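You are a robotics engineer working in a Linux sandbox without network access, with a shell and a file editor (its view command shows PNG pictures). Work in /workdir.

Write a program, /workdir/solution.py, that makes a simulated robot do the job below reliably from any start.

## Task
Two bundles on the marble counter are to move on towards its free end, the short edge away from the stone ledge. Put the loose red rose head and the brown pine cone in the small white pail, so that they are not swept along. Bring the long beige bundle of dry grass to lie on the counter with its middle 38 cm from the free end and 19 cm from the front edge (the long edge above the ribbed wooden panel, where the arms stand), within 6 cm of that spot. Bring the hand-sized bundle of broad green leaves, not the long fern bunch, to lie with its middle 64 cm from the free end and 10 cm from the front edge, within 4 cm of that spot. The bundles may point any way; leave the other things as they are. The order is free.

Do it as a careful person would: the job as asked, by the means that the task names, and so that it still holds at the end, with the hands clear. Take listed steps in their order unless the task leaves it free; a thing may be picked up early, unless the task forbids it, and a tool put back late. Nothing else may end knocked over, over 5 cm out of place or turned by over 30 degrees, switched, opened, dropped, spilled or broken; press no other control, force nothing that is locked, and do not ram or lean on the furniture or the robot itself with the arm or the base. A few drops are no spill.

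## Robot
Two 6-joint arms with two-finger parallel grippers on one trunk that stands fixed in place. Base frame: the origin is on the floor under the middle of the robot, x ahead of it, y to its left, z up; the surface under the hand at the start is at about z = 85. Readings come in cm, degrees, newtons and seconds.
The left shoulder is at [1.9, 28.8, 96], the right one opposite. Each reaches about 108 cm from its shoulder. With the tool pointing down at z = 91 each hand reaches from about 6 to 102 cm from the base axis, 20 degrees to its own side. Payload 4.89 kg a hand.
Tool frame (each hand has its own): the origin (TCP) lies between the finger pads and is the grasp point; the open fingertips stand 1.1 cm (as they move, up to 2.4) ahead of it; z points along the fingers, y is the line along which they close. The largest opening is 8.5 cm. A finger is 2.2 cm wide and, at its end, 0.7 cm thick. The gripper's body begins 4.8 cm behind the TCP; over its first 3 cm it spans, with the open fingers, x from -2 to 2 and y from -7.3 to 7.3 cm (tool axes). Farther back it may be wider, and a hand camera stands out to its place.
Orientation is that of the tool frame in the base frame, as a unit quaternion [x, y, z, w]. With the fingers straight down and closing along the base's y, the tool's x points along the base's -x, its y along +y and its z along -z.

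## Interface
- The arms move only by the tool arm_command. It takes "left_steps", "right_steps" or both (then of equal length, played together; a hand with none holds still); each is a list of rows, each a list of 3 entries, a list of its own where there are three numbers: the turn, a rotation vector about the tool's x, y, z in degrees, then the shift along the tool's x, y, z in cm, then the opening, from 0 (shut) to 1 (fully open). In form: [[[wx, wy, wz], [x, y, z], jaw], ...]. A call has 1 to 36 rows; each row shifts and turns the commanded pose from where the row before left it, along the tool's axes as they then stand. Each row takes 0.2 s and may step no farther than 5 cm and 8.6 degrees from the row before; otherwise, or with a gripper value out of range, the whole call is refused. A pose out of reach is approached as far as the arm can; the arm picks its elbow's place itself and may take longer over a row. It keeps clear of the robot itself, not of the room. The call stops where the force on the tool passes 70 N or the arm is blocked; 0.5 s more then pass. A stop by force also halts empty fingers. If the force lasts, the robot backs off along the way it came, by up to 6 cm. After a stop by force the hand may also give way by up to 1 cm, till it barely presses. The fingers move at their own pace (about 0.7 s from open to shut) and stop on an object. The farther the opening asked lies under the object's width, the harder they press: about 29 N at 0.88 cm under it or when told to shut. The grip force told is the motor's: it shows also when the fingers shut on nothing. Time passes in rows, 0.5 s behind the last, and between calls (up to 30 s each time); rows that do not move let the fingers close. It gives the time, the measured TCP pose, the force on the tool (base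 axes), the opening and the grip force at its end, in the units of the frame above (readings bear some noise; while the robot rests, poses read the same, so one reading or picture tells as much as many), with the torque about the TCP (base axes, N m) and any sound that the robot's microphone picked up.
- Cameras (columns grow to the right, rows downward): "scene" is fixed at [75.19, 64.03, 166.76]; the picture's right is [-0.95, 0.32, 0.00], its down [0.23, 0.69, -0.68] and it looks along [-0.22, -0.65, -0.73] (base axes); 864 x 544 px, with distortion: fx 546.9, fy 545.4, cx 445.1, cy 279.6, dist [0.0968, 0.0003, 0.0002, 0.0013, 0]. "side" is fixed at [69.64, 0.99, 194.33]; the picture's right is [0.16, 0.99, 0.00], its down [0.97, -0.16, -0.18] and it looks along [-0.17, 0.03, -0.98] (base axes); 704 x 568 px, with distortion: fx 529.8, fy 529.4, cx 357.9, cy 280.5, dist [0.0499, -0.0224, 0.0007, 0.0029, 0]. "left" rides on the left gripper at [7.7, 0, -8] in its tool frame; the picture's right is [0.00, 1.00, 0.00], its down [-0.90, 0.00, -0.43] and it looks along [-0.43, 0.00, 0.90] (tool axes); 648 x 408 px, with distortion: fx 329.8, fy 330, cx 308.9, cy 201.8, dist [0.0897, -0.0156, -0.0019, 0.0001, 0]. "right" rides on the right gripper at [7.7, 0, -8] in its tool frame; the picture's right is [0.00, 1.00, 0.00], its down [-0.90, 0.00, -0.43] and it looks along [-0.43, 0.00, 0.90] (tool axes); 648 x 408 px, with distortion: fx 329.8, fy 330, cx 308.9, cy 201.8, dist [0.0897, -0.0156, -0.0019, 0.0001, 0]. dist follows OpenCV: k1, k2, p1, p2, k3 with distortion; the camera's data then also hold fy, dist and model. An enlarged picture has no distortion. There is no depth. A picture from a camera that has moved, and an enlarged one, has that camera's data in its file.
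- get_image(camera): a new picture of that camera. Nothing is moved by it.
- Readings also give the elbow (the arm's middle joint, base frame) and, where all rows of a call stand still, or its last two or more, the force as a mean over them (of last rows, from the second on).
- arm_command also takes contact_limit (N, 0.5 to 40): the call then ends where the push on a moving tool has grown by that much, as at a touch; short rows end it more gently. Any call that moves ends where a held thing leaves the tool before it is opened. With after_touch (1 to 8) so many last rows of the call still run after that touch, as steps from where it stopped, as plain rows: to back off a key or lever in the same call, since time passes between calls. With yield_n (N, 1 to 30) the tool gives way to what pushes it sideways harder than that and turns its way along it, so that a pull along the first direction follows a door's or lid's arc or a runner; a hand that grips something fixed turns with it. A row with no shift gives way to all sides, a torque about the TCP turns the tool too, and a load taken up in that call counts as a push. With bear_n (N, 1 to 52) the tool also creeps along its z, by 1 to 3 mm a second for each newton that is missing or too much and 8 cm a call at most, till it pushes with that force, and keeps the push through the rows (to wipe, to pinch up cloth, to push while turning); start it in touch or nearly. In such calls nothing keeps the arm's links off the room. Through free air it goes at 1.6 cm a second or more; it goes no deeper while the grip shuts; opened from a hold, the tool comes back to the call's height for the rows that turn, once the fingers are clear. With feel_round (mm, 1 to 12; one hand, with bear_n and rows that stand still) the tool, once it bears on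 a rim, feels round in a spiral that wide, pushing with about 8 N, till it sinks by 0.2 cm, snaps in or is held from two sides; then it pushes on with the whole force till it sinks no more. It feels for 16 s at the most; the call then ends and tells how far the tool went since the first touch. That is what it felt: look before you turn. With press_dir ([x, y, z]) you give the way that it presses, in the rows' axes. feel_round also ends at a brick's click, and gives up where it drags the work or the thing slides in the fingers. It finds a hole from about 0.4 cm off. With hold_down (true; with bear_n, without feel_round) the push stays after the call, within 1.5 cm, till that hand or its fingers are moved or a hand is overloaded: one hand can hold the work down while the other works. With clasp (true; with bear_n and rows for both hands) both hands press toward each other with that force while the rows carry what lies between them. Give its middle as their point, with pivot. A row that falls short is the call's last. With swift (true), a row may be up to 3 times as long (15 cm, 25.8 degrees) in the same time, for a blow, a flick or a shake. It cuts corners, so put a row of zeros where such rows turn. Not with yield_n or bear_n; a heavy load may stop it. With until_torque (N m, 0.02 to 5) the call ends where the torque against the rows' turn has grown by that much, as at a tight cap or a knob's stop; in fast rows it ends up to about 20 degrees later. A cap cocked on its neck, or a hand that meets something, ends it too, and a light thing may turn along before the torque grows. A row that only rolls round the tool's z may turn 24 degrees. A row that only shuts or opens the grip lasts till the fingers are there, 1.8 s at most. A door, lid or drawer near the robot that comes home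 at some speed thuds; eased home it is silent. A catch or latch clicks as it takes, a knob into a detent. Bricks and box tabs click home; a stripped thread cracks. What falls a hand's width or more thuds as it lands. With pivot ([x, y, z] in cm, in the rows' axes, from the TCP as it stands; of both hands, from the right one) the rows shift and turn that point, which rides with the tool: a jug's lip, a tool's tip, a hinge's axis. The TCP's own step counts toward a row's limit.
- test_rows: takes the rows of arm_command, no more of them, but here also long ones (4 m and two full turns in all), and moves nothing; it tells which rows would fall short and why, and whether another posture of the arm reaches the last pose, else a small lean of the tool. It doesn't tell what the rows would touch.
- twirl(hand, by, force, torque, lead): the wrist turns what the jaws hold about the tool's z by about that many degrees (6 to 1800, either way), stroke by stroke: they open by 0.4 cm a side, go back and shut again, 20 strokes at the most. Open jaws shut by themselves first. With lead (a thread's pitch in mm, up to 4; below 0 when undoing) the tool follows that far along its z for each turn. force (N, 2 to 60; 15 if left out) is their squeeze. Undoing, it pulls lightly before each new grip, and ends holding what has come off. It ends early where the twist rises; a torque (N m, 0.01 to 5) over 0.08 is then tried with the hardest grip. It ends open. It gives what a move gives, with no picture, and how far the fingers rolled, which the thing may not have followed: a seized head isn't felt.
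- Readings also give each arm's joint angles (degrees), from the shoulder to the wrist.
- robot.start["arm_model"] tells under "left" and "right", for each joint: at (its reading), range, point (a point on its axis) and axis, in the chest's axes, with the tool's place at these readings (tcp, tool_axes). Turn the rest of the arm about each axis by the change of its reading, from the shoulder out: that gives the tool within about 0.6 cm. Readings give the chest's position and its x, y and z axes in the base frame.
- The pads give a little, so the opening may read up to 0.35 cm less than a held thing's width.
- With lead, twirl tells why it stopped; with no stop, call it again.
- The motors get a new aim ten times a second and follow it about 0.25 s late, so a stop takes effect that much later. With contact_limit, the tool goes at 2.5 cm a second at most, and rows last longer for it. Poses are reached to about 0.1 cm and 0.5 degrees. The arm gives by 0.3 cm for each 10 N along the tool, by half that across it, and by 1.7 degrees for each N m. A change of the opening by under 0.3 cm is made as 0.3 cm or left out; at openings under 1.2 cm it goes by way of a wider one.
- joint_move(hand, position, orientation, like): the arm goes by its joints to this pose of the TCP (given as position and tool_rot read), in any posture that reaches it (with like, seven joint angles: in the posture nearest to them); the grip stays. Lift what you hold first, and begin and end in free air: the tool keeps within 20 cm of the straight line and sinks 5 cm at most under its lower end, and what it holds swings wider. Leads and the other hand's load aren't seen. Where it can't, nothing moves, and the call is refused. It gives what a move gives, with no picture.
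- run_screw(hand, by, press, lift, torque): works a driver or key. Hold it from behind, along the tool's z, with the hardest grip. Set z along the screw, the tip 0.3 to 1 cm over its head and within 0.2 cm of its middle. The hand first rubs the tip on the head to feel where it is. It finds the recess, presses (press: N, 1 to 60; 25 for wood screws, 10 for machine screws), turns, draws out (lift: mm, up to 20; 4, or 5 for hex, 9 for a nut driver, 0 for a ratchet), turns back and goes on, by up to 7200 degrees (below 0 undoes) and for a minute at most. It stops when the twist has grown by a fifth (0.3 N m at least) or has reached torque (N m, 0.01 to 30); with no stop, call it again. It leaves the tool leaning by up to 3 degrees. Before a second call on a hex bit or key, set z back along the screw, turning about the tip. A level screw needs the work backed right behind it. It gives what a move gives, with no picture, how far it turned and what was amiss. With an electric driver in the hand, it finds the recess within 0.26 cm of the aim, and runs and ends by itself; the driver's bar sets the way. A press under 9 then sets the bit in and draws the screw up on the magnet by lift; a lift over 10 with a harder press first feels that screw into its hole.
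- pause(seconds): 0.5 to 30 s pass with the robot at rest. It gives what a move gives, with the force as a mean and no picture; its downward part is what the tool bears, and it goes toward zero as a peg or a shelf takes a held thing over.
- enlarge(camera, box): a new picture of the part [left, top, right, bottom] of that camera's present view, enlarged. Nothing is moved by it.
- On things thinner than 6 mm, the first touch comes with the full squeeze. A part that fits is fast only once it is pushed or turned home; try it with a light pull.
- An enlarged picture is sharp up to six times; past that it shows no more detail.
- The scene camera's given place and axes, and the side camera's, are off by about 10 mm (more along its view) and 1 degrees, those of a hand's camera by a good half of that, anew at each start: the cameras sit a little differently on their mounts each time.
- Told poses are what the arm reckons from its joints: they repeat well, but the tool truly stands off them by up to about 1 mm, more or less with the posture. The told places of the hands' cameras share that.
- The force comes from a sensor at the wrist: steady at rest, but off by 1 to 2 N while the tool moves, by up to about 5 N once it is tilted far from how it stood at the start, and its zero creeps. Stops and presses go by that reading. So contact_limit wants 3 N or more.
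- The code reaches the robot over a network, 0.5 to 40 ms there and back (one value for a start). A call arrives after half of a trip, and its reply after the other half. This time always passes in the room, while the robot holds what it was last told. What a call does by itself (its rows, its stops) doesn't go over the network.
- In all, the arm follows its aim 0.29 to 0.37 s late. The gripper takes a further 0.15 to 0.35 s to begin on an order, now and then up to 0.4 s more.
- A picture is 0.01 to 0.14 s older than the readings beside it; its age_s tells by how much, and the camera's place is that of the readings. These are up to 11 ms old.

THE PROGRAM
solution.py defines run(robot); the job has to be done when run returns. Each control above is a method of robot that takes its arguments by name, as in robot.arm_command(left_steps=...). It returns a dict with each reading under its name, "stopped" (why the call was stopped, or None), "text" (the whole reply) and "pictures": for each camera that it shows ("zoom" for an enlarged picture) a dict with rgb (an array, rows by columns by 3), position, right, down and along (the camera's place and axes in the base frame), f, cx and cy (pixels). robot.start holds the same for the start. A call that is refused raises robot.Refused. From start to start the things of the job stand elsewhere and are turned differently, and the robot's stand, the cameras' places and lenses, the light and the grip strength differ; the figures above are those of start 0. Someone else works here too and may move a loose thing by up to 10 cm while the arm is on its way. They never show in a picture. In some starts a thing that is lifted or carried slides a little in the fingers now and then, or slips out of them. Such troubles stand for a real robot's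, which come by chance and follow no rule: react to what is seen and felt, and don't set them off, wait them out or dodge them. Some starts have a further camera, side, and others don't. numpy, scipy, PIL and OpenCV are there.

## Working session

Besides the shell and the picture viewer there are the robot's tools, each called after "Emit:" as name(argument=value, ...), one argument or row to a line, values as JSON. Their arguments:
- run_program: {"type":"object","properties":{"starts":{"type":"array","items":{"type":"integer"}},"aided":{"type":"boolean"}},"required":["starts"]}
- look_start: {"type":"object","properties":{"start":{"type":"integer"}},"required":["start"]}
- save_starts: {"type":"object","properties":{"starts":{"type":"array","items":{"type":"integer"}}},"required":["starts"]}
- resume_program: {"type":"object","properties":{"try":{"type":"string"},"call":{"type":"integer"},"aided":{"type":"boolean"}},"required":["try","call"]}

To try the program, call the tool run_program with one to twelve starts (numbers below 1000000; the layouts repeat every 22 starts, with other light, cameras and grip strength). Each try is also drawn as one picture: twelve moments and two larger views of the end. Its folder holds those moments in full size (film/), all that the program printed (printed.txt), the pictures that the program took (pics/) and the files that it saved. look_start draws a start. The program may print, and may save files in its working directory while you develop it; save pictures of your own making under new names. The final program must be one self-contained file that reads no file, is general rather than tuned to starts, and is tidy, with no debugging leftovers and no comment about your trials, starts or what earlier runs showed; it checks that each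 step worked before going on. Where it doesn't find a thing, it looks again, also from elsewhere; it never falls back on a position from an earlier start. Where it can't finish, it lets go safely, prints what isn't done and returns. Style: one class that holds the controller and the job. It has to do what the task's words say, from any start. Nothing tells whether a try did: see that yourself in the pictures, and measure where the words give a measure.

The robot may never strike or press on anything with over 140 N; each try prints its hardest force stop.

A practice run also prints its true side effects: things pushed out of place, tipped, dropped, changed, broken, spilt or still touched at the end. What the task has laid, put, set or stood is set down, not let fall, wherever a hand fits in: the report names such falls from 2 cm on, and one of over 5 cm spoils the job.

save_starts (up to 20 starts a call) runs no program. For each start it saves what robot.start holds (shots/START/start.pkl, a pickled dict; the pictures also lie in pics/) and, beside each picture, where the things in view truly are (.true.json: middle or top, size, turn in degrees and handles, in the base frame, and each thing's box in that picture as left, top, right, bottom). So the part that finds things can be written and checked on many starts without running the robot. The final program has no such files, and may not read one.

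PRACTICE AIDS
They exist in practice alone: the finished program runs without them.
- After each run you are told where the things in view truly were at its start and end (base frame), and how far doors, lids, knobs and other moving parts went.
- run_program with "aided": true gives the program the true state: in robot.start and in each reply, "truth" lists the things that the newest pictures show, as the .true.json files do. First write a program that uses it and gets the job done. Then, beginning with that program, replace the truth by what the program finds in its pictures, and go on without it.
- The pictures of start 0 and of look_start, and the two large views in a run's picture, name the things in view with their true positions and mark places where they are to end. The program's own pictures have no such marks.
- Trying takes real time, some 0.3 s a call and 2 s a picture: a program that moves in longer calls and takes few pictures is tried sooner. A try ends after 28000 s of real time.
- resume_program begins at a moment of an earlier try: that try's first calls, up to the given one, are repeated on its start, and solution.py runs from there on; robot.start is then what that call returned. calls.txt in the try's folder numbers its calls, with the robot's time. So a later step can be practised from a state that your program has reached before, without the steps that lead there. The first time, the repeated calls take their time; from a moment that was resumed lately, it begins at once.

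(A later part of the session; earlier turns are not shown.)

View /workdir/dev/t.png

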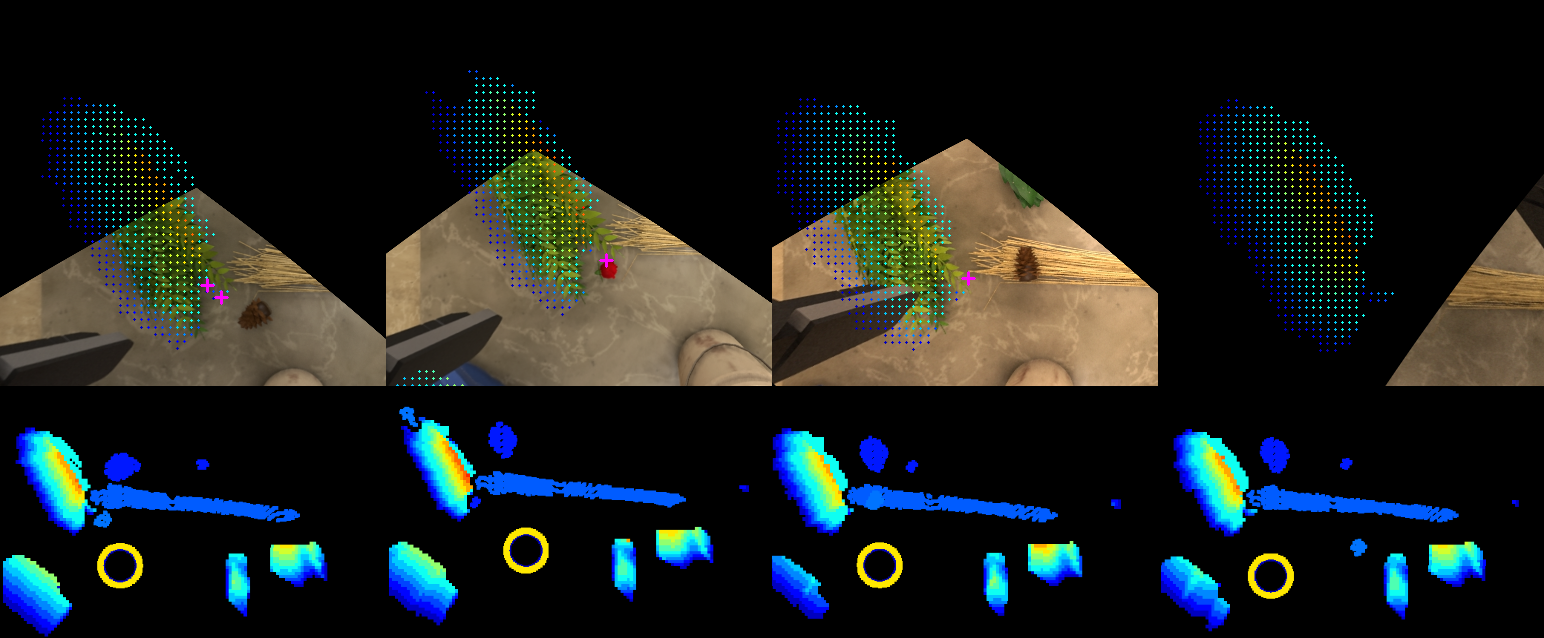

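```bash
cd /workdir; wc -l dev/main.py solution.py; diff dev/main.py dev/main_v024.py | head -300
```

```text
   988 dev/main.py
   995 solution.py
  1983 total
119d118
<     fronds = (red < -0.05) & (blue < np.minimum(-0.25, 1.4 * red))
129,130c128
<         "rose in pail": ((red > 1.3) & (blue < 0.28 * red - 0.13)) | ((red < 0.05) & (blue < -0.1)),
<         "fronds": ndimage.maximum_filter(ndimage.binary_opening(fronds, np.ones((2, 2))), 13),
---
>         "rose in pail": (red > 1.3) & (blue < 0.28 * red - 0.13),
253,256d250
<     def feel_down(self, hand, goal, step):
<         """Goes towards a pose until it touches something; tells whether it did."""
<         return bool(self.command({hand: self.rows(hand, waypoints([self.pose(hand), goal], step))}, contact_limit=3))
< 
512,513c506,508
<     def measures(self, point):
<         return self.edges @ np.r_[point[:2], -1]
---
>     def margin(self, point):
>         """How far a place lies from the nearer of the two edges."""
>         return min(self.edges @ np.r_[point[:2], -1])
577c572
<         """Carves the other things out of their silhouettes: as upright columns, but for overhanging fronds."""
---
>         """Carves the other things on the counter out of their silhouettes, as upright columns."""
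584,587d578
<         low = np.vstack(layers[:6])
<         green, _ = self.votes(views, "fronds", low)
<         seen = sum(self.sample(view, self.unhidden(view), low) for view in views)
<         solid[:6] |= (green > np.maximum(1.5, 0.85 * seen)).reshape(solid[:6].shape)
674c665
<         return area > 0.45 * THINGS[name].area[0]
---
>         return area > 0.6 * THINGS[name].area[0]
754c745
<             if gaps.min() < 1.5 or self.measures(track[-1]).min() < 6:
---
>             if gaps.min() < 1.5 or self.margin(track[-1]) < 6:
896,897c887,905
<     def slide_leaves(self):
<         """Lays two fingertips lightly on the leaves and slides them forwards, clear of the grass, and to their goal."""
---
>     def pushes(self, hand):
>         """The options to set two parted fingers behind the leaves, as nearly in line with the goal as may be."""
>         leaves = self.things["leaves"]
>         body, errand = leaves.outline - leaves.middle[:2], self.goal("leaves") - leaves.middle[:2]
>         for skew, flip, opening, gap, lean in itertools.product(
>                 range(-60, 61, 20), (0, 180), (5.0, 3.5), (2.0, 0.8), (0, 25)):
>             course = bearing(errand) + skew
>             way = unit(course)
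>             rear = (body @ way)[abs(body @ unit(course + 90)) < opening / 2 + 1.1].min()
>             point = leaves.middle[:2] + (rear - 1.1 - gap) * way
>             heading = self.heading(hand, point)
>             turn = wrap(course + flip - heading)
>             start = self.clear_of_counter(np.r_[point, TOP + 2.5, heading + turn, -lean * way], opening)
>             if abs(turn) < 155 and self.margin(leaves.middle[:2] + (errand @ way) * way) > 6:
>                 cost = self.effort(hand, start) + 0.05 * abs(skew) + 0.03 * lean - 0.3 * opening - 0.3 * gap
>                 yield cost, hand, [backed(start), start], opening
> 
>     def push_leaves(self):
>         """Pushes the leaves towards their goal."""
901,907c909,911
<         middle = self.things["leaves"].middle
<         from_end, from_front = self.measures(middle)
<         stops = (self.on_counter([from_end, min(from_front, GOALS["leaves"][1])]), goal)
<         shifts = [np.r_[stop - middle[:2], 0, 0, 0, 0] for stop in stops]
<         options = [(self.effort(hand, pose), hand, [pose + shifts[1], pose + shifts[0], pose], 2.5)
<                    for pose in self.postures(hand, np.r_[middle[:2], TOP + 8.5])]
<         plan = self.cheapest(options, self.obstacles("leaves"), room=4)
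---
>         leaves = self.things["leaves"]
>         body, errand = leaves.outline - leaves.middle[:2], goal - leaves.middle[:2]
>         plan = self.cheapest(self.pushes(hand), self.obstacles("leaves"))
910c914,920
<             plan = self.choose(options, self.obstacles("leaves"), room=4)
---
>             plan = self.choose(self.pushes(hand), self.obstacles("leaves"))
>         start, opening = plan.pose, plan.opening
>         way = unit(start[3]) * np.sign(unit(start[3]) @ errand)
>         rear = np.mean([(body @ way)[abs(body @ unit(start[3] + 90) - side * (opening + 1) / 2) < 0.8].min(initial=0)
>                         for side in (-1, 1)])
>         stroke = (goal - start[:2]) @ way + rear - 1.1
>         end = start + np.r_[stroke * way, 0, 0, 0, 0]
912,916c922,923
<         if not self.feel_down(hand, backed(plan.pose, -4), 0.15):
<             raise RuntimeError("the fingers met nothing")
<         touch = self.pose(hand)
<         self.move(hand, [touch, touch + shifts[0], touch + shifts[1]], step=0.5, within=2.0, bear_n=5)
<         self.move(hand, [backed(self.pose(hand))], step=2)
---
>         self.move(hand, [end], step=0.5, contact_limit=12)
>         self.move(hand, [end - np.r_[1.5 * way, 0, 0, 0, 0], backed(end - np.r_[1.5 * way, 0, 0, 0, 0])], step=1.5)
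926c933
<                 self.feel_down(hand, origin, 0.5)
---
>                 self.command({hand: self.rows(hand, waypoints([self.pose(hand), origin], 0.5))}, contact_limit=4)
954c961
<         steps, tries = {"grass": self.slide_grass, "leaves": self.slide_leaves}, dict.fromkeys(GOALS, 0)
---
>         steps, tries = {"grass": self.slide_grass, "leaves": self.push_leaves}, dict.fromkeys(GOALS, 0)
```

```bash
cd /workdir; sed -n 1,420p dev/main.py
```

```text
"""Puts the rose head and the pine cone in the pail, then moves the two bundles on.

Lengths are in cm and angles in degrees, in the base frame. A pose is
[x, y, z, yaw, lean_x, lean_y]: the place of the TCP, the turn of the downward tool
about the vertical, and how far its tip then leans towards x and towards y.
"""
import itertools
from types import SimpleNamespace

import cv2
import numpy as np
from scipy import ndimage
from scipy.optimize import least_squares
from scipy.spatial import cKDTree
from scipy.spatial.transform import Rotation

HANDS = ("left", "right")
TOP = 85.0          # height of the counter
OPEN = 8.5          # largest opening of a gripper
HOVER = 7.0         # length of the last, gentle approach
SLACK = 0.8         # how far the fingers open to let go in a tight place
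CELL = 0.25         # grain of the charts of the counter
TRIM = 0.5          # width of the light strip that forms the front edge
TURNS = range(-150, 151, 10)    # yaws of the tool against the way that its arm points
LEANS = [(0, 0), *itertools.product((7, 16, 28, 42), range(0, 360, 45))]     # how far, and which way
LOAD = [[[-2.8, -2.0, -3.0], [2.8, 2.0, 2.7]]]     # box round a held thing, in the tool frame
TRIES = 8

PAIL_HEIGHT, PAIL_MOUTH, PAIL_RIM, PAIL_FOOT = 15.0, 6.2, 7.1, 5.6
# Height of the middle, full height, least and greatest area seen from above, and how many
# cells deep the gaps in its colour may be.
THINGS = {
    "cone": SimpleNamespace(middle=2.2, height=5.6, area=(6, 45), gaps=2),
    "rose": SimpleNamespace(middle=1.7, height=3.5, area=(3, 25), gaps=3),
    "grass": SimpleNamespace(middle=2.3, height=5.0, area=(150, 600), gaps=1),
    "leaves": SimpleNamespace(middle=1.7, height=3.5, area=(40, 130), gaps=1),
}
# Distance from the free end, distance from the front edge, and tolerance.
GOALS = {"grass": (38, 19, 6), "leaves": (64, 10, 4)}

PARK = {"left": [40, 45, 120, 0, 0, 0], "right": [40, -35, 120, 0, 0, 0]}
SURVEY = [
    {"left": [38, 25, 128, 0, 0, 0], "right": [38, -20, 128, 0, 0, 0]},
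    {"left": [52, 34, 126, 0, -6, 0], "right": [52, -12, 126, 0, -6, 0]},
    {"left": [55, 38, 120, 70, 0, 0], "right": [62, -20, 122, 50, 8, 0]},
    {"left": [68, 18, 122, 0, 8, 0], "right": [68, -22, 122, 0, 8, 0]},
    {"left": [64, 22, 122, -60, 8, 0], "right": [54, -24, 120, -40, 0, 0]},
]


def rotation(vector):
    return cv2.Rodrigues(np.radians(np.array(vector, float)))[0]


def unit(angle):
    return np.array([np.cos(np.radians(angle)), np.sin(np.radians(angle))])


def bearing(vector):
    return np.degrees(np.arctan2(vector[1], vector[0]))


def wrap(angle):
    return (angle + 180) % 360 - 180


def attitude(pose):
    """The tool's axes at a pose, as columns."""
    return rotation([pose[5], -pose[4], 0]) @ rotation([0, 0, pose[3]]) @ np.diag([-1, 1, -1])


def backed(pose, distance=HOVER):
    """The pose that lies farther back along the tool."""
    return pose - np.r_[distance * attitude(pose)[:, 2], 0, 0, 0]


def waypoints(path, step):
    """The path, cut into pieces that the arm can take in one row each."""
    poses = [np.array(path[0], float)]
    for start, end in zip(path, path[1:]):
        change = np.subtract(end, start)
        count = max(np.linalg.norm(change[:3]) / step, np.linalg.norm(change[3:]) / 7.5)
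        poses += list(np.linspace(start, end, int(count) + 2)[1:])
    return poses


def hand_boxes(opening):
    """The gripper as boxes in the tool frame: fingers and palm first, then the body."""
    half = opening / 2
    tip = 2.4 - 1.3 * (opening / OPEN) ** 2.6
    finger = [[-1.1, half, tip - 3.8, 1.1, half + 1.1, tip],
              [-1.4, half, -5.0, 1.4, half + 3.0, tip - 3.8],
              [-2.0, 0.0, -9.7, 2.0, max(6.7, half + 3.0), -4.8]]
    mirrored = [[x0, -y1, z0, x1, -y0, z1] for x0, y0, z0, x1, y1, z1 in finger]
    body = [[-3.7, -3.7, -19.5, 3.7, 3.7, -9.0], [-5.3, -1.6, -11.8, 9.3, 1.6, -7.5],
            [-5.0, -5.0, -30.0, 5.0, 5.0, -19.5]]
    return np.array(finger + mirrored + body).reshape(-1, 2, 3)


def corners(boxes):
    return np.array([list(itertools.product(*box.T)) for box in boxes])


def grid(xs, ys, z):
    x, y = np.meshgrid(xs, ys, indexing="ij")
    return np.stack([x, y, np.full(x.shape, float(z))], -1)


def ring(centre, radius, z, count=48):
    flat = centre[:2] + radius * unit(np.arange(count) * 360 / count).T
    return np.c_[flat, np.full(count, z)]


def colours(tone):
    """Sorts pixels by log red/green, log blue/green and log brightness against the marble."""
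    red, blue, light = np.moveaxis(tone, -1, 0)
    scales = (red > 0.11) & (red < 0.65) & (blue < 0.08) & (light < -0.3)
    by_scales = ndimage.maximum_filter(ndimage.minimum_filter(scales, 5), 29)
    fronds = (red < -0.05) & (blue < np.minimum(-0.25, 1.4 * red))
    return {
        "marble": (abs(red) < 0.1) & (abs(blue) < 0.1),
        "cone": scales | (by_scales & (red > 0.04) & (red < 0.3) & (light < -0.35)),
        "rose": red > 0.7,
        "grass": (red > -0.03) & (red < 0.2) & (blue < -0.11) & (light > -0.3),
        "leaves": (red < -0.2) & (blue < 0) & (blue > 1.4 * red),
        "calyx": (red < -0.05) & (blue < -0.1),
        "lining": (red > 0.45) & (blue > 0.28 * red - 0.1),
        "cone in pail": (red > 0.11) & (red < 0.65) & (blue < -0.1),
        "rose in pail": ((red > 1.3) & (blue < 0.28 * red - 0.13)) | ((red < 0.05) & (blue < -0.1)),
        "fronds": ndimage.maximum_filter(ndimage.binary_opening(fronds, np.ones((2, 2))), 13),
        "bystander": (red < -0.1) | ((blue > 0.12) & (red < 0.1)),
    }


class Florist:
    """The controller and the job. A step that fails raises RuntimeError and is tried anew."""

    def __init__(self, robot):
        self.robot = robot
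        self.state = robot.start
        self.arms = {hand: self.read_arm(hand) for hand in HANDS}
        self.jaw = {hand: OPEN for hand in HANDS}
        self.mount = {hand: np.zeros(6) for hand in HANDS}
        self.edges = None
        self.pail = None
        self.things = {}
        self.overview = []
        self.bystanders = np.zeros((0, 3))
        self.taken_from = {}
        self.tried = []
        self.false_leads = []

    # ---- Arms ----

    def read_arm(self, hand):
        """The arm's base and link lengths, from the robot's own model."""
        model = self.state["arm_model"][hand]
        chest, origin = np.array(self.state["chest axes"]), np.array(self.state["chest position"])
        points, axes = origin + np.array(model["point"]) @ chest, np.array(model["axis"]) @ chest
        base = np.r_[points[0][:2], points[1][2]]
        wrist = points[6] + axes[6] * ((points[5] - points[6]) @ axes[6])
        upper, fore, link = (np.linalg.norm(np.cross(span, axes[1])) for span in
                             (points[3] - points[1], points[4] - points[3], wrist - points[4]))
        return SimpleNamespace(base=base, side=(wrist - base) @ axes[1], upper=upper, fore=fore, link=link,
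                               tool=np.linalg.norm(origin + np.array(model["tcp"]) @ chest - wrist))

    def heading(self, hand, point):
        """The way that the arm points when its wrist is over a point."""
        arm = self.arms[hand]
        span = point[:2] - arm.base[:2]
        return bearing(span) - np.degrees(np.arcsin(np.clip(arm.side / np.linalg.norm(span), -1, 1)))

    def joints(self, hand, pose):
        """The wrist's two joints and the end of the forearm."""
        arm, axis = self.arms[hand], attitude(pose)[:, 2]
        wrist = pose[:3] - arm.tool * axis
        across = np.r_[unit(self.heading(hand, wrist) + 90), 0]
        ahead = np.cross(axis, across)
        joint = wrist - arm.link * ahead / np.linalg.norm(ahead)
        return np.array([wrist, joint, joint - arm.side * across])

    def stretch(self, hand, pose):
        arm = self.arms[hand]
        return np.linalg.norm(self.joints(hand, pose)[2] - arm.base) / (arm.upper + arm.fore)

    def links(self, hand, pose):
        """Points along the wrist and the forearm."""
        arm, joints = self.arms[hand], self.joints(hand, pose)
        elbow = (arm.base + joints[2]) / 2
        elbow[2] += 0.6 * arm.fore * np.sqrt(max(0, 1 - self.stretch(hand, pose) ** 2))
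        return np.vstack([np.linspace(a, b, 5) for a, b in zip(joints, [*joints[1:], elbow])])

    def within_reach(self, hand, pose, offset=(0, 0, 0), headroom=0):
        """Leans the tool outwards until the point `offset` of its frame reaches the pose's place."""
        outward = unit(self.heading(hand, pose))
        for lean in range(0, 56, 2):
            leant = pose + np.r_[0, 0, 0, 0, lean * outward]
            leant[:3] -= attitude(leant) @ offset
            if self.stretch(hand, leant + [0, 0, headroom, 0, 0, 0]) < 0.98:
                return leant
        return None

    def postures(self, hand, point, lean=(0, 0)):
        """Poses of all yaws at a point, with room to rise from there."""
        pose = self.within_reach(hand, np.r_[point, self.heading(hand, point), lean], headroom=HOVER)
        return [] if pose is None else [pose + [0, 0, 0, turn, 0, 0] for turn in TURNS]

    def effort(self, hand, pose):
        """A mild price on leaning the tool, on twisting the wrist and on turning it from where it is."""
        return (0.02 * np.hypot(*pose[4:]) + 0.002 * abs(pose[3] - self.heading(hand, pose))
                + 0.003 * abs(pose[3] - self.pose(hand)[3]))

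    def handiest(self, *points):
        return min(HANDS, key=lambda hand: sum(
            np.linalg.norm(point[:2] - self.arms[hand].base[:2]) ** 4 for point in points))

    def pose(self, hand):
        position = np.array(self.state[hand + "_position"])
        axes = Rotation.from_quat(self.state[hand + "_tool_rot"]).as_matrix()
        lean = unit(bearing(axes[:, 2])) * np.degrees(np.arccos(np.clip(-axes[2, 2], -1, 1)))
        yaw = bearing(-rotation([lean[1], -lean[0], 0]).T @ axes[:, 0])
        heading = self.heading(hand, position)
        return np.r_[position, heading + wrap(yaw - heading), lean]

    # ---- Motion ----

    def command(self, rows, **limits):
        """Plays the rows of one or both hands; returns why they stopped, or None."""
        for first in range(0, max(map(len, rows.values())), 36):
            steps = {hand + "_steps": part[first:first + 36] for hand, part in rows.items()}
            self.state = self.robot.arm_command(**steps, **limits)
            if self.state["stopped"]:
                break
        return self.state["stopped"]

    def rows(self, hand, poses):
        return [[Rotation.from_matrix(attitude(a).T @ attitude(b)).as_rotvec(degrees=True).tolist(),
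                 (attitude(a).T @ (b - a)[:3]).tolist(), self.jaw[hand] / OPEN]
                for a, b in zip(poses, poses[1:])]

    def move(self, hand, path, step=4.5, within=1.0, **limits):
        """Follows a path and insists on reaching its end with what the hand holds."""
        width = self.state[hand + "_grip_width"]
        stopped = self.command({hand: self.rows(hand, waypoints([self.pose(hand), *path], step))}, **limits)
        closed_in = hand in self.taken_from and width - self.state[hand + "_grip_width"] > 0.5
        if closed_in or "left the tool" in (stopped or ""):
            if self.grip_force(hand) < 3:
                self.taken_from.pop(hand, None)
            raise RuntimeError("it slipped in the fingers")
        if np.linalg.norm(self.pose(hand)[:3] - path[-1][:3]) > within:
            raise RuntimeError(f"the {hand} hand stopped short: {stopped}")

    def feel_down(self, hand, goal, step):
        """Goes towards a pose until it touches something; tells whether it did."""
        return bool(self.command({hand: self.rows(hand, waypoints([self.pose(hand), goal], step))}, contact_limit=3))

    def move_both(self, goals):
        count = max(len(waypoints([self.pose(hand), goals[hand]], 4.5)) for hand in HANDS)
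        stopped = self.command({hand: self.rows(hand, np.linspace(self.pose(hand), goals[hand], count))
                                for hand in HANDS})
        if stopped:
            raise RuntimeError(f"the hands stopped short: {stopped}")

    def set_jaw(self, hand, opening):
        self.jaw[hand] = float(min(opening, OPEN))
        return self.command({hand: [[[0, 0, 0], [0, 0, 0], self.jaw[hand] / OPEN]]})

    def grip_force(self, hand):
        """The force with which the fingers rest, as a mean of a few readings."""
        forces = []
        for _ in range(3):
            self.set_jaw(hand, self.jaw[hand])
            forces.append(self.state[hand + "_grip_force"])
        return np.mean(forces)

    def squeeze(self, hand, widest, pinch):
        """Closes step by step until the fingers meet something, and then by `pinch` more."""
        for width in np.arange(widest, 2.0, -0.4):
            self.set_jaw(hand, width)
            if self.state[hand + "_grip_force"] > 3:
                self.set_jaw(hand, self.state[hand + "_grip_width"] - pinch)
                if self.grip_force(hand) > 5:
                    return
        raise RuntimeError("the fingers closed on nothing")

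    def squeeze_gently(self, hand):
        """Closes by millimetres, each from a wider opening, until the fingers just touch."""
        for width in np.arange(4.3, 2.6, -0.1):
            lost_touch = self.set_jaw(hand, width + 0.45)
            lost_touch = self.set_jaw(hand, width) or lost_touch
            deflected = abs(self.state[hand + "_grip_width"] - width) > 0.095
            if self.grip_force(hand) > 0.55 or deflected or lost_touch:
                return
        raise RuntimeError("the fingers closed on nothing")

    def let_go(self, hand, slack):
        """Opens a little and draws back along the tool."""
        self.taken_from.pop(hand, None)
        self.set_jaw(hand, self.state[hand + "_grip_width"] + slack)
        self.move(hand, [backed(self.pose(hand))], step=2)

    # ---- Keeping clear ----

    def obstacles(self, *spare):
        """Points of what must not be touched, and of the loose things but those to spare."""
        firm, loose = [self.bystanders], [np.zeros((0, 3))]
        if self.pail is not None:
            firm += [ring(self.pail, np.interp(z, [0, 8], [PAIL_FOOT, PAIL_RIM]), TOP + z)
                     for z in np.linspace(0, PAIL_HEIGHT, 11)]
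            firm.append(ring(self.pail, PAIL_MOUTH, TOP + PAIL_HEIGHT))
        for name, thing in self.things.items():
            if name not in spare:
                flat = thing.outline[::9]
                loose += [np.c_[flat, np.full(len(flat), TOP + z)]
                          for z in np.linspace(1.5, THINGS[name].height, 3)]
        points = np.vstack(firm + loose)
        give = np.repeat([0, 0.35], [sum(map(len, firm)), sum(map(len, loose))])
        return SimpleNamespace(points=points, give=give, tree=cKDTree(points))

    def clearance(self, hand, pose, opening, obstacles):
        """The least gap between the obstacles and the hand, what it holds, the wrist and the forearm."""
        boxes = np.vstack([hand_boxes(opening), LOAD]) if hand in self.taken_from else hand_boxes(opening)
        near = obstacles.tree.query_ball_point(backed(pose, 12)[:3], 22)
        local = (obstacles.points[near] - pose[:3]) @ attitude(pose)
        outside = np.maximum(abs(local[:, None] - boxes.mean(1)) - np.ptp(boxes, axis=1) / 2, 0)
        gaps = np.linalg.norm(outside, axis=-1).min(1) + obstacles.give[near]
        return gaps.min(initial=obstacles.tree.query(self.links(hand, pose))[0].min() - 6)

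    def cheapest(self, options, obstacles, room=2.0, least=0.4):
        """The best of (cost, hand, path, opening) options, with a price on tight ones; None if none fits."""
        best, lowest = None, np.inf
        for cost, hand, path, opening in sorted(options, key=lambda option: option[0]):
            if cost >= lowest:
                break
            total = cost
            for pose in waypoints(path[::-1], 3):
                gap = self.clearance(hand, pose, opening, obstacles)
                total = max(total, cost + 6 * max(0, 1 - gap / room) ** 2 if gap > least else np.inf)
                if total >= lowest:
                    break
            else:
                best, lowest = SimpleNamespace(hand=hand, path=path, pose=path[-1], opening=opening), total
        return best

    def choose(self, options, obstacles, room=2.0):
        plan = self.cheapest(options, obstacles, room)
        if plan is None:
            raise RuntimeError("there is no room for a hand")
        return plan

    def travel(self, hand, goal, step=4.5, room=3.5):
        """Goes to a pose by the lowest route that keeps clear of everything."""
        start, goal, obstacles = self.pose(hand), np.array(goal, float), self.obstacles()
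        best, lowest, opening = [goal], np.inf, self.state[hand + "_grip_width"]
        for height in TOP + np.arange(0, 31, 5):
            raised = [self.within_reach(hand, np.r_[pose[:2], height, pose[3:]])
                      for pose in (start, goal) if pose[2] < height]
            if any(pose is None for pose in raised):
                continue
            gaps = np.array([self.clearance(hand, pose, opening, obstacles)
                             for pose in waypoints([start, *raised, goal], 3)])
            cost = np.sum(np.maximum(0, room - gaps) ** 2) + 0.02 * (height - TOP)
            if cost < lowest:
                best, lowest = [*raised, goal], cost
            if gaps.min() > room:
                break
        self.move(hand, best, step)

    def park(self, hand):
        if np.linalg.norm(self.pose(hand) - PARK[hand]) > 2:
            self.travel(hand, PARK[hand])
        if self.jaw[hand] < OPEN:
            self.set_jaw(hand, OPEN)

    def take_turn(self, hand):
        """Gets the other hand out of this one's way."""
        self.park(HANDS[1 - HANDS.index(hand)])
        return hand

    # ---- Cameras ----

    def camera(self, view, mount=None):
        """The camera's place and axes (as rows), corrected for how it sits on its mount."""
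        mount = self.mount[view.hand] if mount is None else mount
        return view.origin + mount[:3] @ view.axes, rotation(mount[3:]) @ view.axes

    def project(self, view, points):
        origin, axes = self.camera(view)
        local = (points - origin) @ axes.T
        x, y = (local[..., i] / np.maximum(local[..., 2], 0.1) for i in (0, 1))
        square = np.minimum(x * x + y * y, 1.6)
        k1, k2, p1, p2 = view.dist[:4]
        gain = 1 + k1 * square + k2 * square ** 2 + 2 * np.clip(p1 * y + p2 * x, -0.01, 0.01)
        pixels = np.stack([x * gain + p2 * square, y * gain + p1 * square], -1) * view.focal + view.middle
        return pixels.clip(-2e4, 2e4).astype(np.float32)

    def sample(self, view, image, points):
        """The image's values at a grid of points; zero outside the picture."""
        return cv2.remap(image.astype(np.float32), self.project(view, points), None, cv2.INTER_LINEAR)

    def silhouette(self, view, *hulls):
        """The pixels that convex bodies cover."""
        mask = np.zeros(view.tone.shape[:2], np.uint8)
        for points in hulls:
            cv2.fillConvexPoly(mask, cv2.convexHull(self.project(view, points).astype(np.int32)), 1)
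        return mask > 0

    def mask_fingers(self, view):
        view.free = ~ndimage.maximum_filter(self.silhouette(view, *view.fingers), 13)

    def look(self, hand):
        """A picture from a hand's camera, with its pixels sorted by colour."""
        picture = self.robot.get_image(camera=hand)["pictures"][hand]
        pose = self.pose(hand)
        logs = np.log(cv2.GaussianBlur(picture["rgb"].astype(np.float32), (0, 0), 0.8) + 8)
        view = SimpleNamespace(
            hand=hand, origin=np.array(picture["position"]), dist=picture["dist"],
            axes=np.array([picture[key] for key in ("right", "down", "along")]),
            focal=np.array([picture["f"], picture["fy"]]), middle=np.array([picture["cx"], picture["cy"]]),
            fingers=pose[:3] + corners(hand_boxes(self.state[hand + "_grip_width"])[:6]) @ attitude(pose).T,
```

```bash
cd /workdir; sed -n 420,720p dev/main.py
```

```text
            fingers=pose[:3] + corners(hand_boxes(self.state[hand + "_grip_width"])[:6]) @ attitude(pose).T,
            tone=np.stack([logs[..., 0] - logs[..., 1], logs[..., 2] - logs[..., 1], logs.max(-1)], -1))
        self.mask_fingers(view)
        plain = view.free & (abs(view.tone[..., 0] - 0.1) < 0.25) & (abs(view.tone[..., 1] + 0.2) < 0.3)
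        counter = grid(np.arange(42, 100, 0.5), np.arange(-40, 52, 0.5), TOP)
        marble = self.sample(view, view.tone, counter)[self.sample(view, plain, counter) > 0.99]
        view.tone -= np.median(marble if len(marble) > 100 else view.tone[plain], axis=0)
        view.colours = colours(view.tone)
        return view

    def look_at(self, hand, point, offset):
        """Looks at a point from as nearly above as the arm allows, past whatever stands near."""
        obstacles, options = self.obstacles(), []
        for turn in TURNS:
            pose = self.within_reach(hand, np.r_[point, self.heading(hand, point) + turn, 0, 0], offset)
            if pose is None:
                continue
            sight = pose[:3] + attitude(pose) @ [7.7, 0, -8] - point
            sight /= np.linalg.norm(sight)
            blocked = max(0, 3 - obstacles.tree.query(point + np.arange(8, 20)[:, None] * sight)[0].min())
            options.append((20 * (1 - sight[2]) + blocked + self.effort(hand, pose), hand, [pose], OPEN))
        self.travel(hand, self.choose(options, obstacles, room=4).pose)
        return self.look(hand)

    def calibrate(self, views):
        """Finds how the cameras sit on their mounts by matching the marble's veins between views."""
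        cells = grid(np.arange(35, 95, 0.16), np.arange(-45, 60, 0.16), TOP)
        patch, slack, charts, matches = 22, 16, [], []
        for view in views:
            light = self.sample(view, view.tone[..., 2], cells)
            plain = self.sample(view, view.free & view.colours["marble"], cells) > 0.5
            charts.append((cv2.GaussianBlur(light, (0, 0), 1) - cv2.GaussianBlur(light, (0, 0), 5),
                           ndimage.minimum_filter(plain & (abs(light) < 0.5), 2 * patch + 5)))
        wide = patch + slack
        for pair in itertools.combinations(range(len(views)), 2):
            (first, first_plain), (second, second_plain) = (charts[i] for i in pair)
            for x, y in itertools.product(*(range(wide, size - wide, 24) for size in first.shape)):
                if first_plain[x, y] and second_plain[x, y]:
                    score = cv2.matchTemplate(second[x - wide:x + wide + 1, y - wide:y + wide + 1],
                                              first[x - patch:x + patch + 1, y - patch:y + patch + 1],
                                              cv2.TM_CCOEFF_NORMED)
                    dx, dy = np.unravel_index(score.argmax(), score.shape)
                    if score.max() > 0.65:
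                        matches.append((pair, (cells[x, y], cells[x + dx - slack, y + dy - slack])))
        if len(matches) < 30:
            raise RuntimeError("too little of the marble is in view")
        pairs, places = map(np.array, zip(*matches))

        def cameras(mounts):
            placed = [self.camera(view, mounts[HANDS.index(view.hand)]) for view in views]
            return (np.array(part)[pairs] for part in zip(*placed))

        origins, axes = cameras([self.mount[hand] for hand in HANDS])
        rays = np.einsum("nkab,nkb->nka", axes, places - origins)

        def mismatch(mounts):
            origin, turned = cameras(mounts.reshape(2, 6))
            ways = np.einsum("nkab,nka->nkb", turned, rays)
            hits = origin + ways * (TOP - origin[..., 2:]) / ways[..., 2:]
            return np.r_[(hits[:, 0] - hits[:, 1])[:, :2].ravel() / 0.12, mounts / 0.6]

        rough = least_squares(mismatch, np.zeros(12), loss="soft_l1").x
        self.mount = dict(zip(HANDS, least_squares(mismatch, rough, loss="cauchy").x.reshape(2, 6)))
        for view in views:
            self.mask_fingers(view)

    # ---- Finding things ----

    def find_edge(self, views, outward, distances, span):
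        """The line where the marble gives way to something lighter, as [inward normal, offset]."""
        outward, along = np.array(outward), np.abs(outward[::-1])
        distances, span = np.arange(*distances, 0.15), np.arange(*span)
        cells = grid(distances, span, TOP)
        cells[..., :2] = cells[..., :2] @ [outward, along]
        light = np.ma.array([self.sample(view, view.tone[..., 2], cells) for view in views],
                            mask=[self.sample(view, view.free, cells) < 0.99 for view in views])
        rise = np.ma.median(light[:, 4:] - light[:, :-4], axis=0).filled(0)
        rows, columns = np.indices(rise.shape)
        lines = []
        for slope in np.arange(-0.2, 0.2, 0.004):
            sheared = ndimage.map_coordinates(rise, [rows + slope * span / 0.15, columns], order=1)
            score = np.percentile(sheared, 35, axis=1)
            lines.append((score.max(), slope, distances[score.argmax() + 2]))
        score, slope, distance = max(lines)
        if score < 0.08:
            raise RuntimeError("an edge of the counter is not in view")
        return np.r_[slope * along - outward, -distance] / np.hypot(1, slope)

    def on_counter(self, measures):
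        """The places with these (from the free end, from the front edge) measures."""
        return (measures + self.edges[:, 2]) @ np.linalg.inv(self.edges[:, :2]).T

    def measures(self, point):
        return self.edges @ np.r_[point[:2], -1]

    def chart(self, height, cell=CELL):
        """A grid over the counter at some height above it."""
        cells = grid(np.arange(-3, 122, cell), np.arange(-1, 82, cell), TOP + height)
        cells[..., :2] = self.on_counter(cells[..., :2])
        return cells

    def find_pail(self, views):
        """Finds the circle where the pail's crimson lining meets its white rim."""
        cells = self.chart(PAIL_HEIGHT)
        votes = sum(self.sample(view, view.free * (2.0 * view.colours["lining"] - 1), cells) for view in views)
        seen = sum(self.sample(view, view.free, cells) for view in views)
        radius = np.hypot(*np.mgrid[-30:31, -30:31]) * CELL - PAIL_MOUTH
        inner, outer = (radius > -0.9) & (radius <= 0), (radius > 0) & (radius < 0.9)
        score = cv2.filter2D(votes / np.maximum(seen, 1), -1, inner / inner.sum() - outer / outer.sum())
        if score.max() < 0.7:
            return False
        self.pail = cells.reshape(-1, 3)[score.argmax()]
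        return True

    def unhidden(self, view):
        """The pixels that neither the fingers nor the pail cover."""
        if self.pail is None:
            return view.free
        body = np.vstack([ring(self.pail, PAIL_FOOT, TOP), ring(self.pail, PAIL_RIM, TOP + PAIL_HEIGHT)])
        return view.free & ~self.silhouette(view, body)

    def votes(self, views, colour, cells):
        """For each cell, how many views show the colour there and how many bare marble."""
        shown = [self.unhidden(view) for view in views]
        return (sum(self.sample(view, mask & view.colours[kind], cells) for view, mask in zip(views, shown))
                for kind in (colour, "marble"))

    def patches(self, views, name, height):
        """The patches of a thing's colour and size on a level, those best seen first."""
        cells = self.chart(height)
        coloured, bare = self.votes(views, name, cells)
        mask = ndimage.binary_closing(coloured > np.maximum(0.5, 1.2 * bare), iterations=THINGS[name].gaps)
        labels, _ = ndimage.label(ndimage.binary_opening(ndimage.binary_fill_holes(mask), iterations=2))
        areas = np.bincount(labels.ravel()) * CELL ** 2
        least, most = THINGS[name].area
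        found = [labels == label for label in np.flatnonzero((areas > least) & (areas < most)) if label]
        return [cells[patch][:, :2] for patch in sorted(found, key=lambda patch: -coloured[patch].sum())]

    def describe(self, outline, height):
        """A thing from its outline: its middle, its long axis and its length."""
        mean = outline.mean(0)
        axis = np.linalg.eigh(np.cov(outline.T))[1][:, 1]
        ends = np.percentile((outline - mean) @ axis, [0.2, 99.8])
        return SimpleNamespace(outline=outline, middle=np.r_[mean + ends.mean() * axis, TOP + height],
                               axis=axis, length=np.ptp(ends))

    def find_things(self, views, names):
        for name in names:
            height = THINGS[name].middle
            found = [self.describe(outline, height) for outline in self.patches(views, name, height)]
            found = [thing for thing in found if (thing.length > 60 if name == "grass" else thing.length < 17)
                     and sum(np.linalg.norm(thing.middle - lead) < 2 for lead in self.false_leads) < 2]
            self.things.pop(name, None)
            if found:
                self.things[name] = found[0]

    def find_bystanders(self, views):
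        """Carves the other things out of their silhouettes: as upright columns, but for overhanging fronds."""
        layers = np.array([self.chart(height, 1.0) for height in np.arange(1.5, 24, 1.5)])
        coloured, bare = self.votes(views, "bystander", np.vstack(layers))
        solid = ((coloured > 1.5) & (bare < 0.6)).reshape(layers.shape[:3])
        solid = ndimage.binary_closing(np.pad(solid, 1))[1:-1, 1:-1, 1:-1]
        solid[0] |= solid[1]
        solid = np.logical_and.accumulate(solid)
        low = np.vstack(layers[:6])
        green, _ = self.votes(views, "fronds", low)
        seen = sum(self.sample(view, self.unhidden(view), low) for view in views)
        solid[:6] |= (green > np.maximum(1.5, 0.85 * seen)).reshape(solid[:6].shape)
        points = layers[solid & ~ndimage.binary_erosion(solid)]
        for thing in self.things.values():
            points = points[cKDTree(thing.outline).query(points[:, :2])[0] > 2]
        self.bystanders = points

    def trim_bystanders(self, name, reach):
        """Carved shapes err on the large side: this lets a hand go down by touch where they leave no room."""
        gaps = cKDTree(self.things[name].outline).query(self.bystanders[:, :2])[0]
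        self.bystanders = self.bystanders[gaps > reach] - [0, 0, 3]

    def survey(self, stations, shift=0):
        for hand in HANDS:
            if self.pose(hand)[2] < TOP + 33 or self.jaw[hand] < OPEN:
                self.park(hand)
        views = []
        for station in stations:
            self.move_both({hand: np.add(station[hand], [-shift, shift, 0, 3 * shift, 0, 0]) for hand in HANDS})
            views += [self.look(hand) for hand in HANDS]
        return views

    def find_counter(self, shift):
        """Calibrates the cameras and finds the counter's edges and all that is on it."""
        views = self.survey(SURVEY, shift)
        self.calibrate(views)
        self.edges = np.array([self.find_edge(views, (0, 1), (35, 85), (44, 88)),
                               self.find_edge(views, (-1, 0), (-55, -15), (-35, 45)) - [0, 0, TRIM]])
        self.take_stock(THINGS, views)

    def take_stock(self, names, views=None):
        """Finds the pail and the named things; for any that is missing, looks from straight above too."""
        views = self.overview = views or self.survey(SURVEY)
        found = self.find_pail(views)
        self.find_things(views, names)
        self.find_bystanders(views)
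        for measures in itertools.product((90, 68, 46, 22), (14, 36, 56)):
            if found and all(name in self.things for name in names):
                break
            point = np.r_[self.on_counter(measures), TOP]
            views.append(self.look_at(self.take_turn(self.handiest(point)), point, (0, 0, 30)))
            found = self.find_pail(views)
            self.find_things(views, names)

    def sighting(self, view, name, near):
        """The thing's outline in one view, on the level of the point that it should be near."""
        outlines = self.patches([view], name, near[2] - TOP)
        outline = min(outlines, key=lambda patch: np.linalg.norm(patch.mean(0) - near[:2]), default=None)
        if outline is None or np.linalg.norm(outline.mean(0) - near[:2]) > 15:
            raise RuntimeError("it is no longer where it was seen")
        return outline

    def inspect(self, hand, name):
        """Measures a small thing from two sides; returns the views."""
        near = self.things[name].middle
        self.false_leads.append(near)
        views = [self.look_at(hand, near, (0, side, 24)) for side in (-4, 4)]
        origins = np.array([self.camera(view)[0] for view in views])
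        rays = np.array([np.r_[self.sighting(view, name, near).mean(0), near[2]] for view in views]) - origins
        lengths = np.linalg.lstsq((rays * [[1], [-1]]).T, origins[1] - origins[0], rcond=None)[0]
        ends = origins + lengths[:, None] * rays
        middle = ends.mean(0)
        if np.linalg.norm(ends[0] - ends[1]) > 0.7 or not TOP - 1.5 < middle[2] < TOP + 9:
            raise RuntimeError("the two views of it disagree")
        self.false_leads.pop()
        middle[2] = max(middle[2], TOP + 1.4)
        outline = np.vstack([self.sighting(view, name, middle) for view in views])
        self.things[name] = self.describe(outline, middle[2] - TOP)
        self.things[name].middle = middle
        self.find_bystanders(self.overview + views)
        return views

    def shows(self, view, name, points):
        """The share of the visible ones among these points that has one of the thing's colours."""
        its = view.colours[name] | (view.colours["calyx"] & (name == "rose"))
        coloured, seen = (self.sample(view, mask, points[None]).sum() for mask in (view.free & its, view.free))
        return coloured / max(seen, 1)

    def in_pail(self, name, side=0):
        """Looks into the pail for a thing."""
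        if self.pail is None:
            raise RuntimeError("the pail has not been found")
        view = self.look_at(self.take_turn(self.handiest(self.pail)), self.pail, (2, side, 12))
        if not self.find_pail([view]):
            raise RuntimeError("the pail is no longer where it was seen")
        mouth = self.silhouette(view, ring(self.pail, PAIL_MOUTH - 0.4, self.pail[2]))
        mask = ndimage.binary_opening(view.colours[name + " in pail"] & mouth & view.free, iterations=2)
        area = self.sample(view, mask, self.chart(2.5)).sum() * CELL ** 2
        return area > 0.45 * THINGS[name].area[0]

    # ---- Steps of the job ----

    def clear_of_counter(self, pose, opening):
        """The pose, drawn back so that the fingers pass just over the counter as they close."""
        up = attitude(pose)[2]
        lowest = min((hand_boxes(width) * up).min(1).sum(1).min() for width in np.linspace(3, opening, 4))
        return backed(pose, max(0, (pose[2] + lowest - TOP - 0.25) / up[2]))

    def approach(self, name, plan, within=1.0):
        """Hovers over a planned pose, sees that the thing still lies as it did, and goes down gently."""
        hand, thing = self.take_turn(plan.hand), self.things[name]
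        self.set_jaw(hand, plan.opening)
        self.travel(hand, backed(plan.pose))
        outline = np.c_[thing.outline, np.full(len(thing.outline), thing.middle[2])]
        if self.shows(self.look(hand), name, outline) < 0.62:
            raise RuntimeError("it has moved")
        self.move(hand, [plan.pose], step=0.5, within=within, contact_limit=4)

    def misfit(self, name, views):
        """The price of closing along a direction: along the rose's axis is best, and across the cone's."""
        thing = self.things[name]
        if name == "cone":
            narrowest = np.std(thing.outline @ unit(bearing(thing.axis) + 90))
            return lambda way: 8 * (np.std(thing.outline @ way) - narrowest)
        cells = self.chart(thing.middle[2] - TOP)
        green, _ = self.votes(views, "calyx", cells)
        offsets = cells[..., :2] - thing.middle[:2]
        green *= np.linalg.norm(offsets, axis=-1) < 3.2
        calyx = np.tensordot(green, offsets) / (green.sum() + 5)
        return lambda way: 2 * abs(way[0] * calyx[1] - way[1] * calyx[0])

    def beneath(self, name):
        """The bundles that a small thing lies on."""
        middle = self.things[name].middle
        return [bundle for bundle in GOALS if bundle in self.things and middle[2] > TOP + 2
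                and cKDTree(self.things[bundle].outline).query(middle[:2])[0] < 0.7]

    def perched(self, name):
        return bool(self.beneath(name)) or self.things[name].middle[2] > TOP + 3.6

    def failures(self, name):
        """The yaws of the tool in those attempts that left a thing where it now lies."""
        return [yaw for place, yaw in self.tried if np.linalg.norm(place - self.things[name].middle) < 2.5]

    def level(self, name):
```

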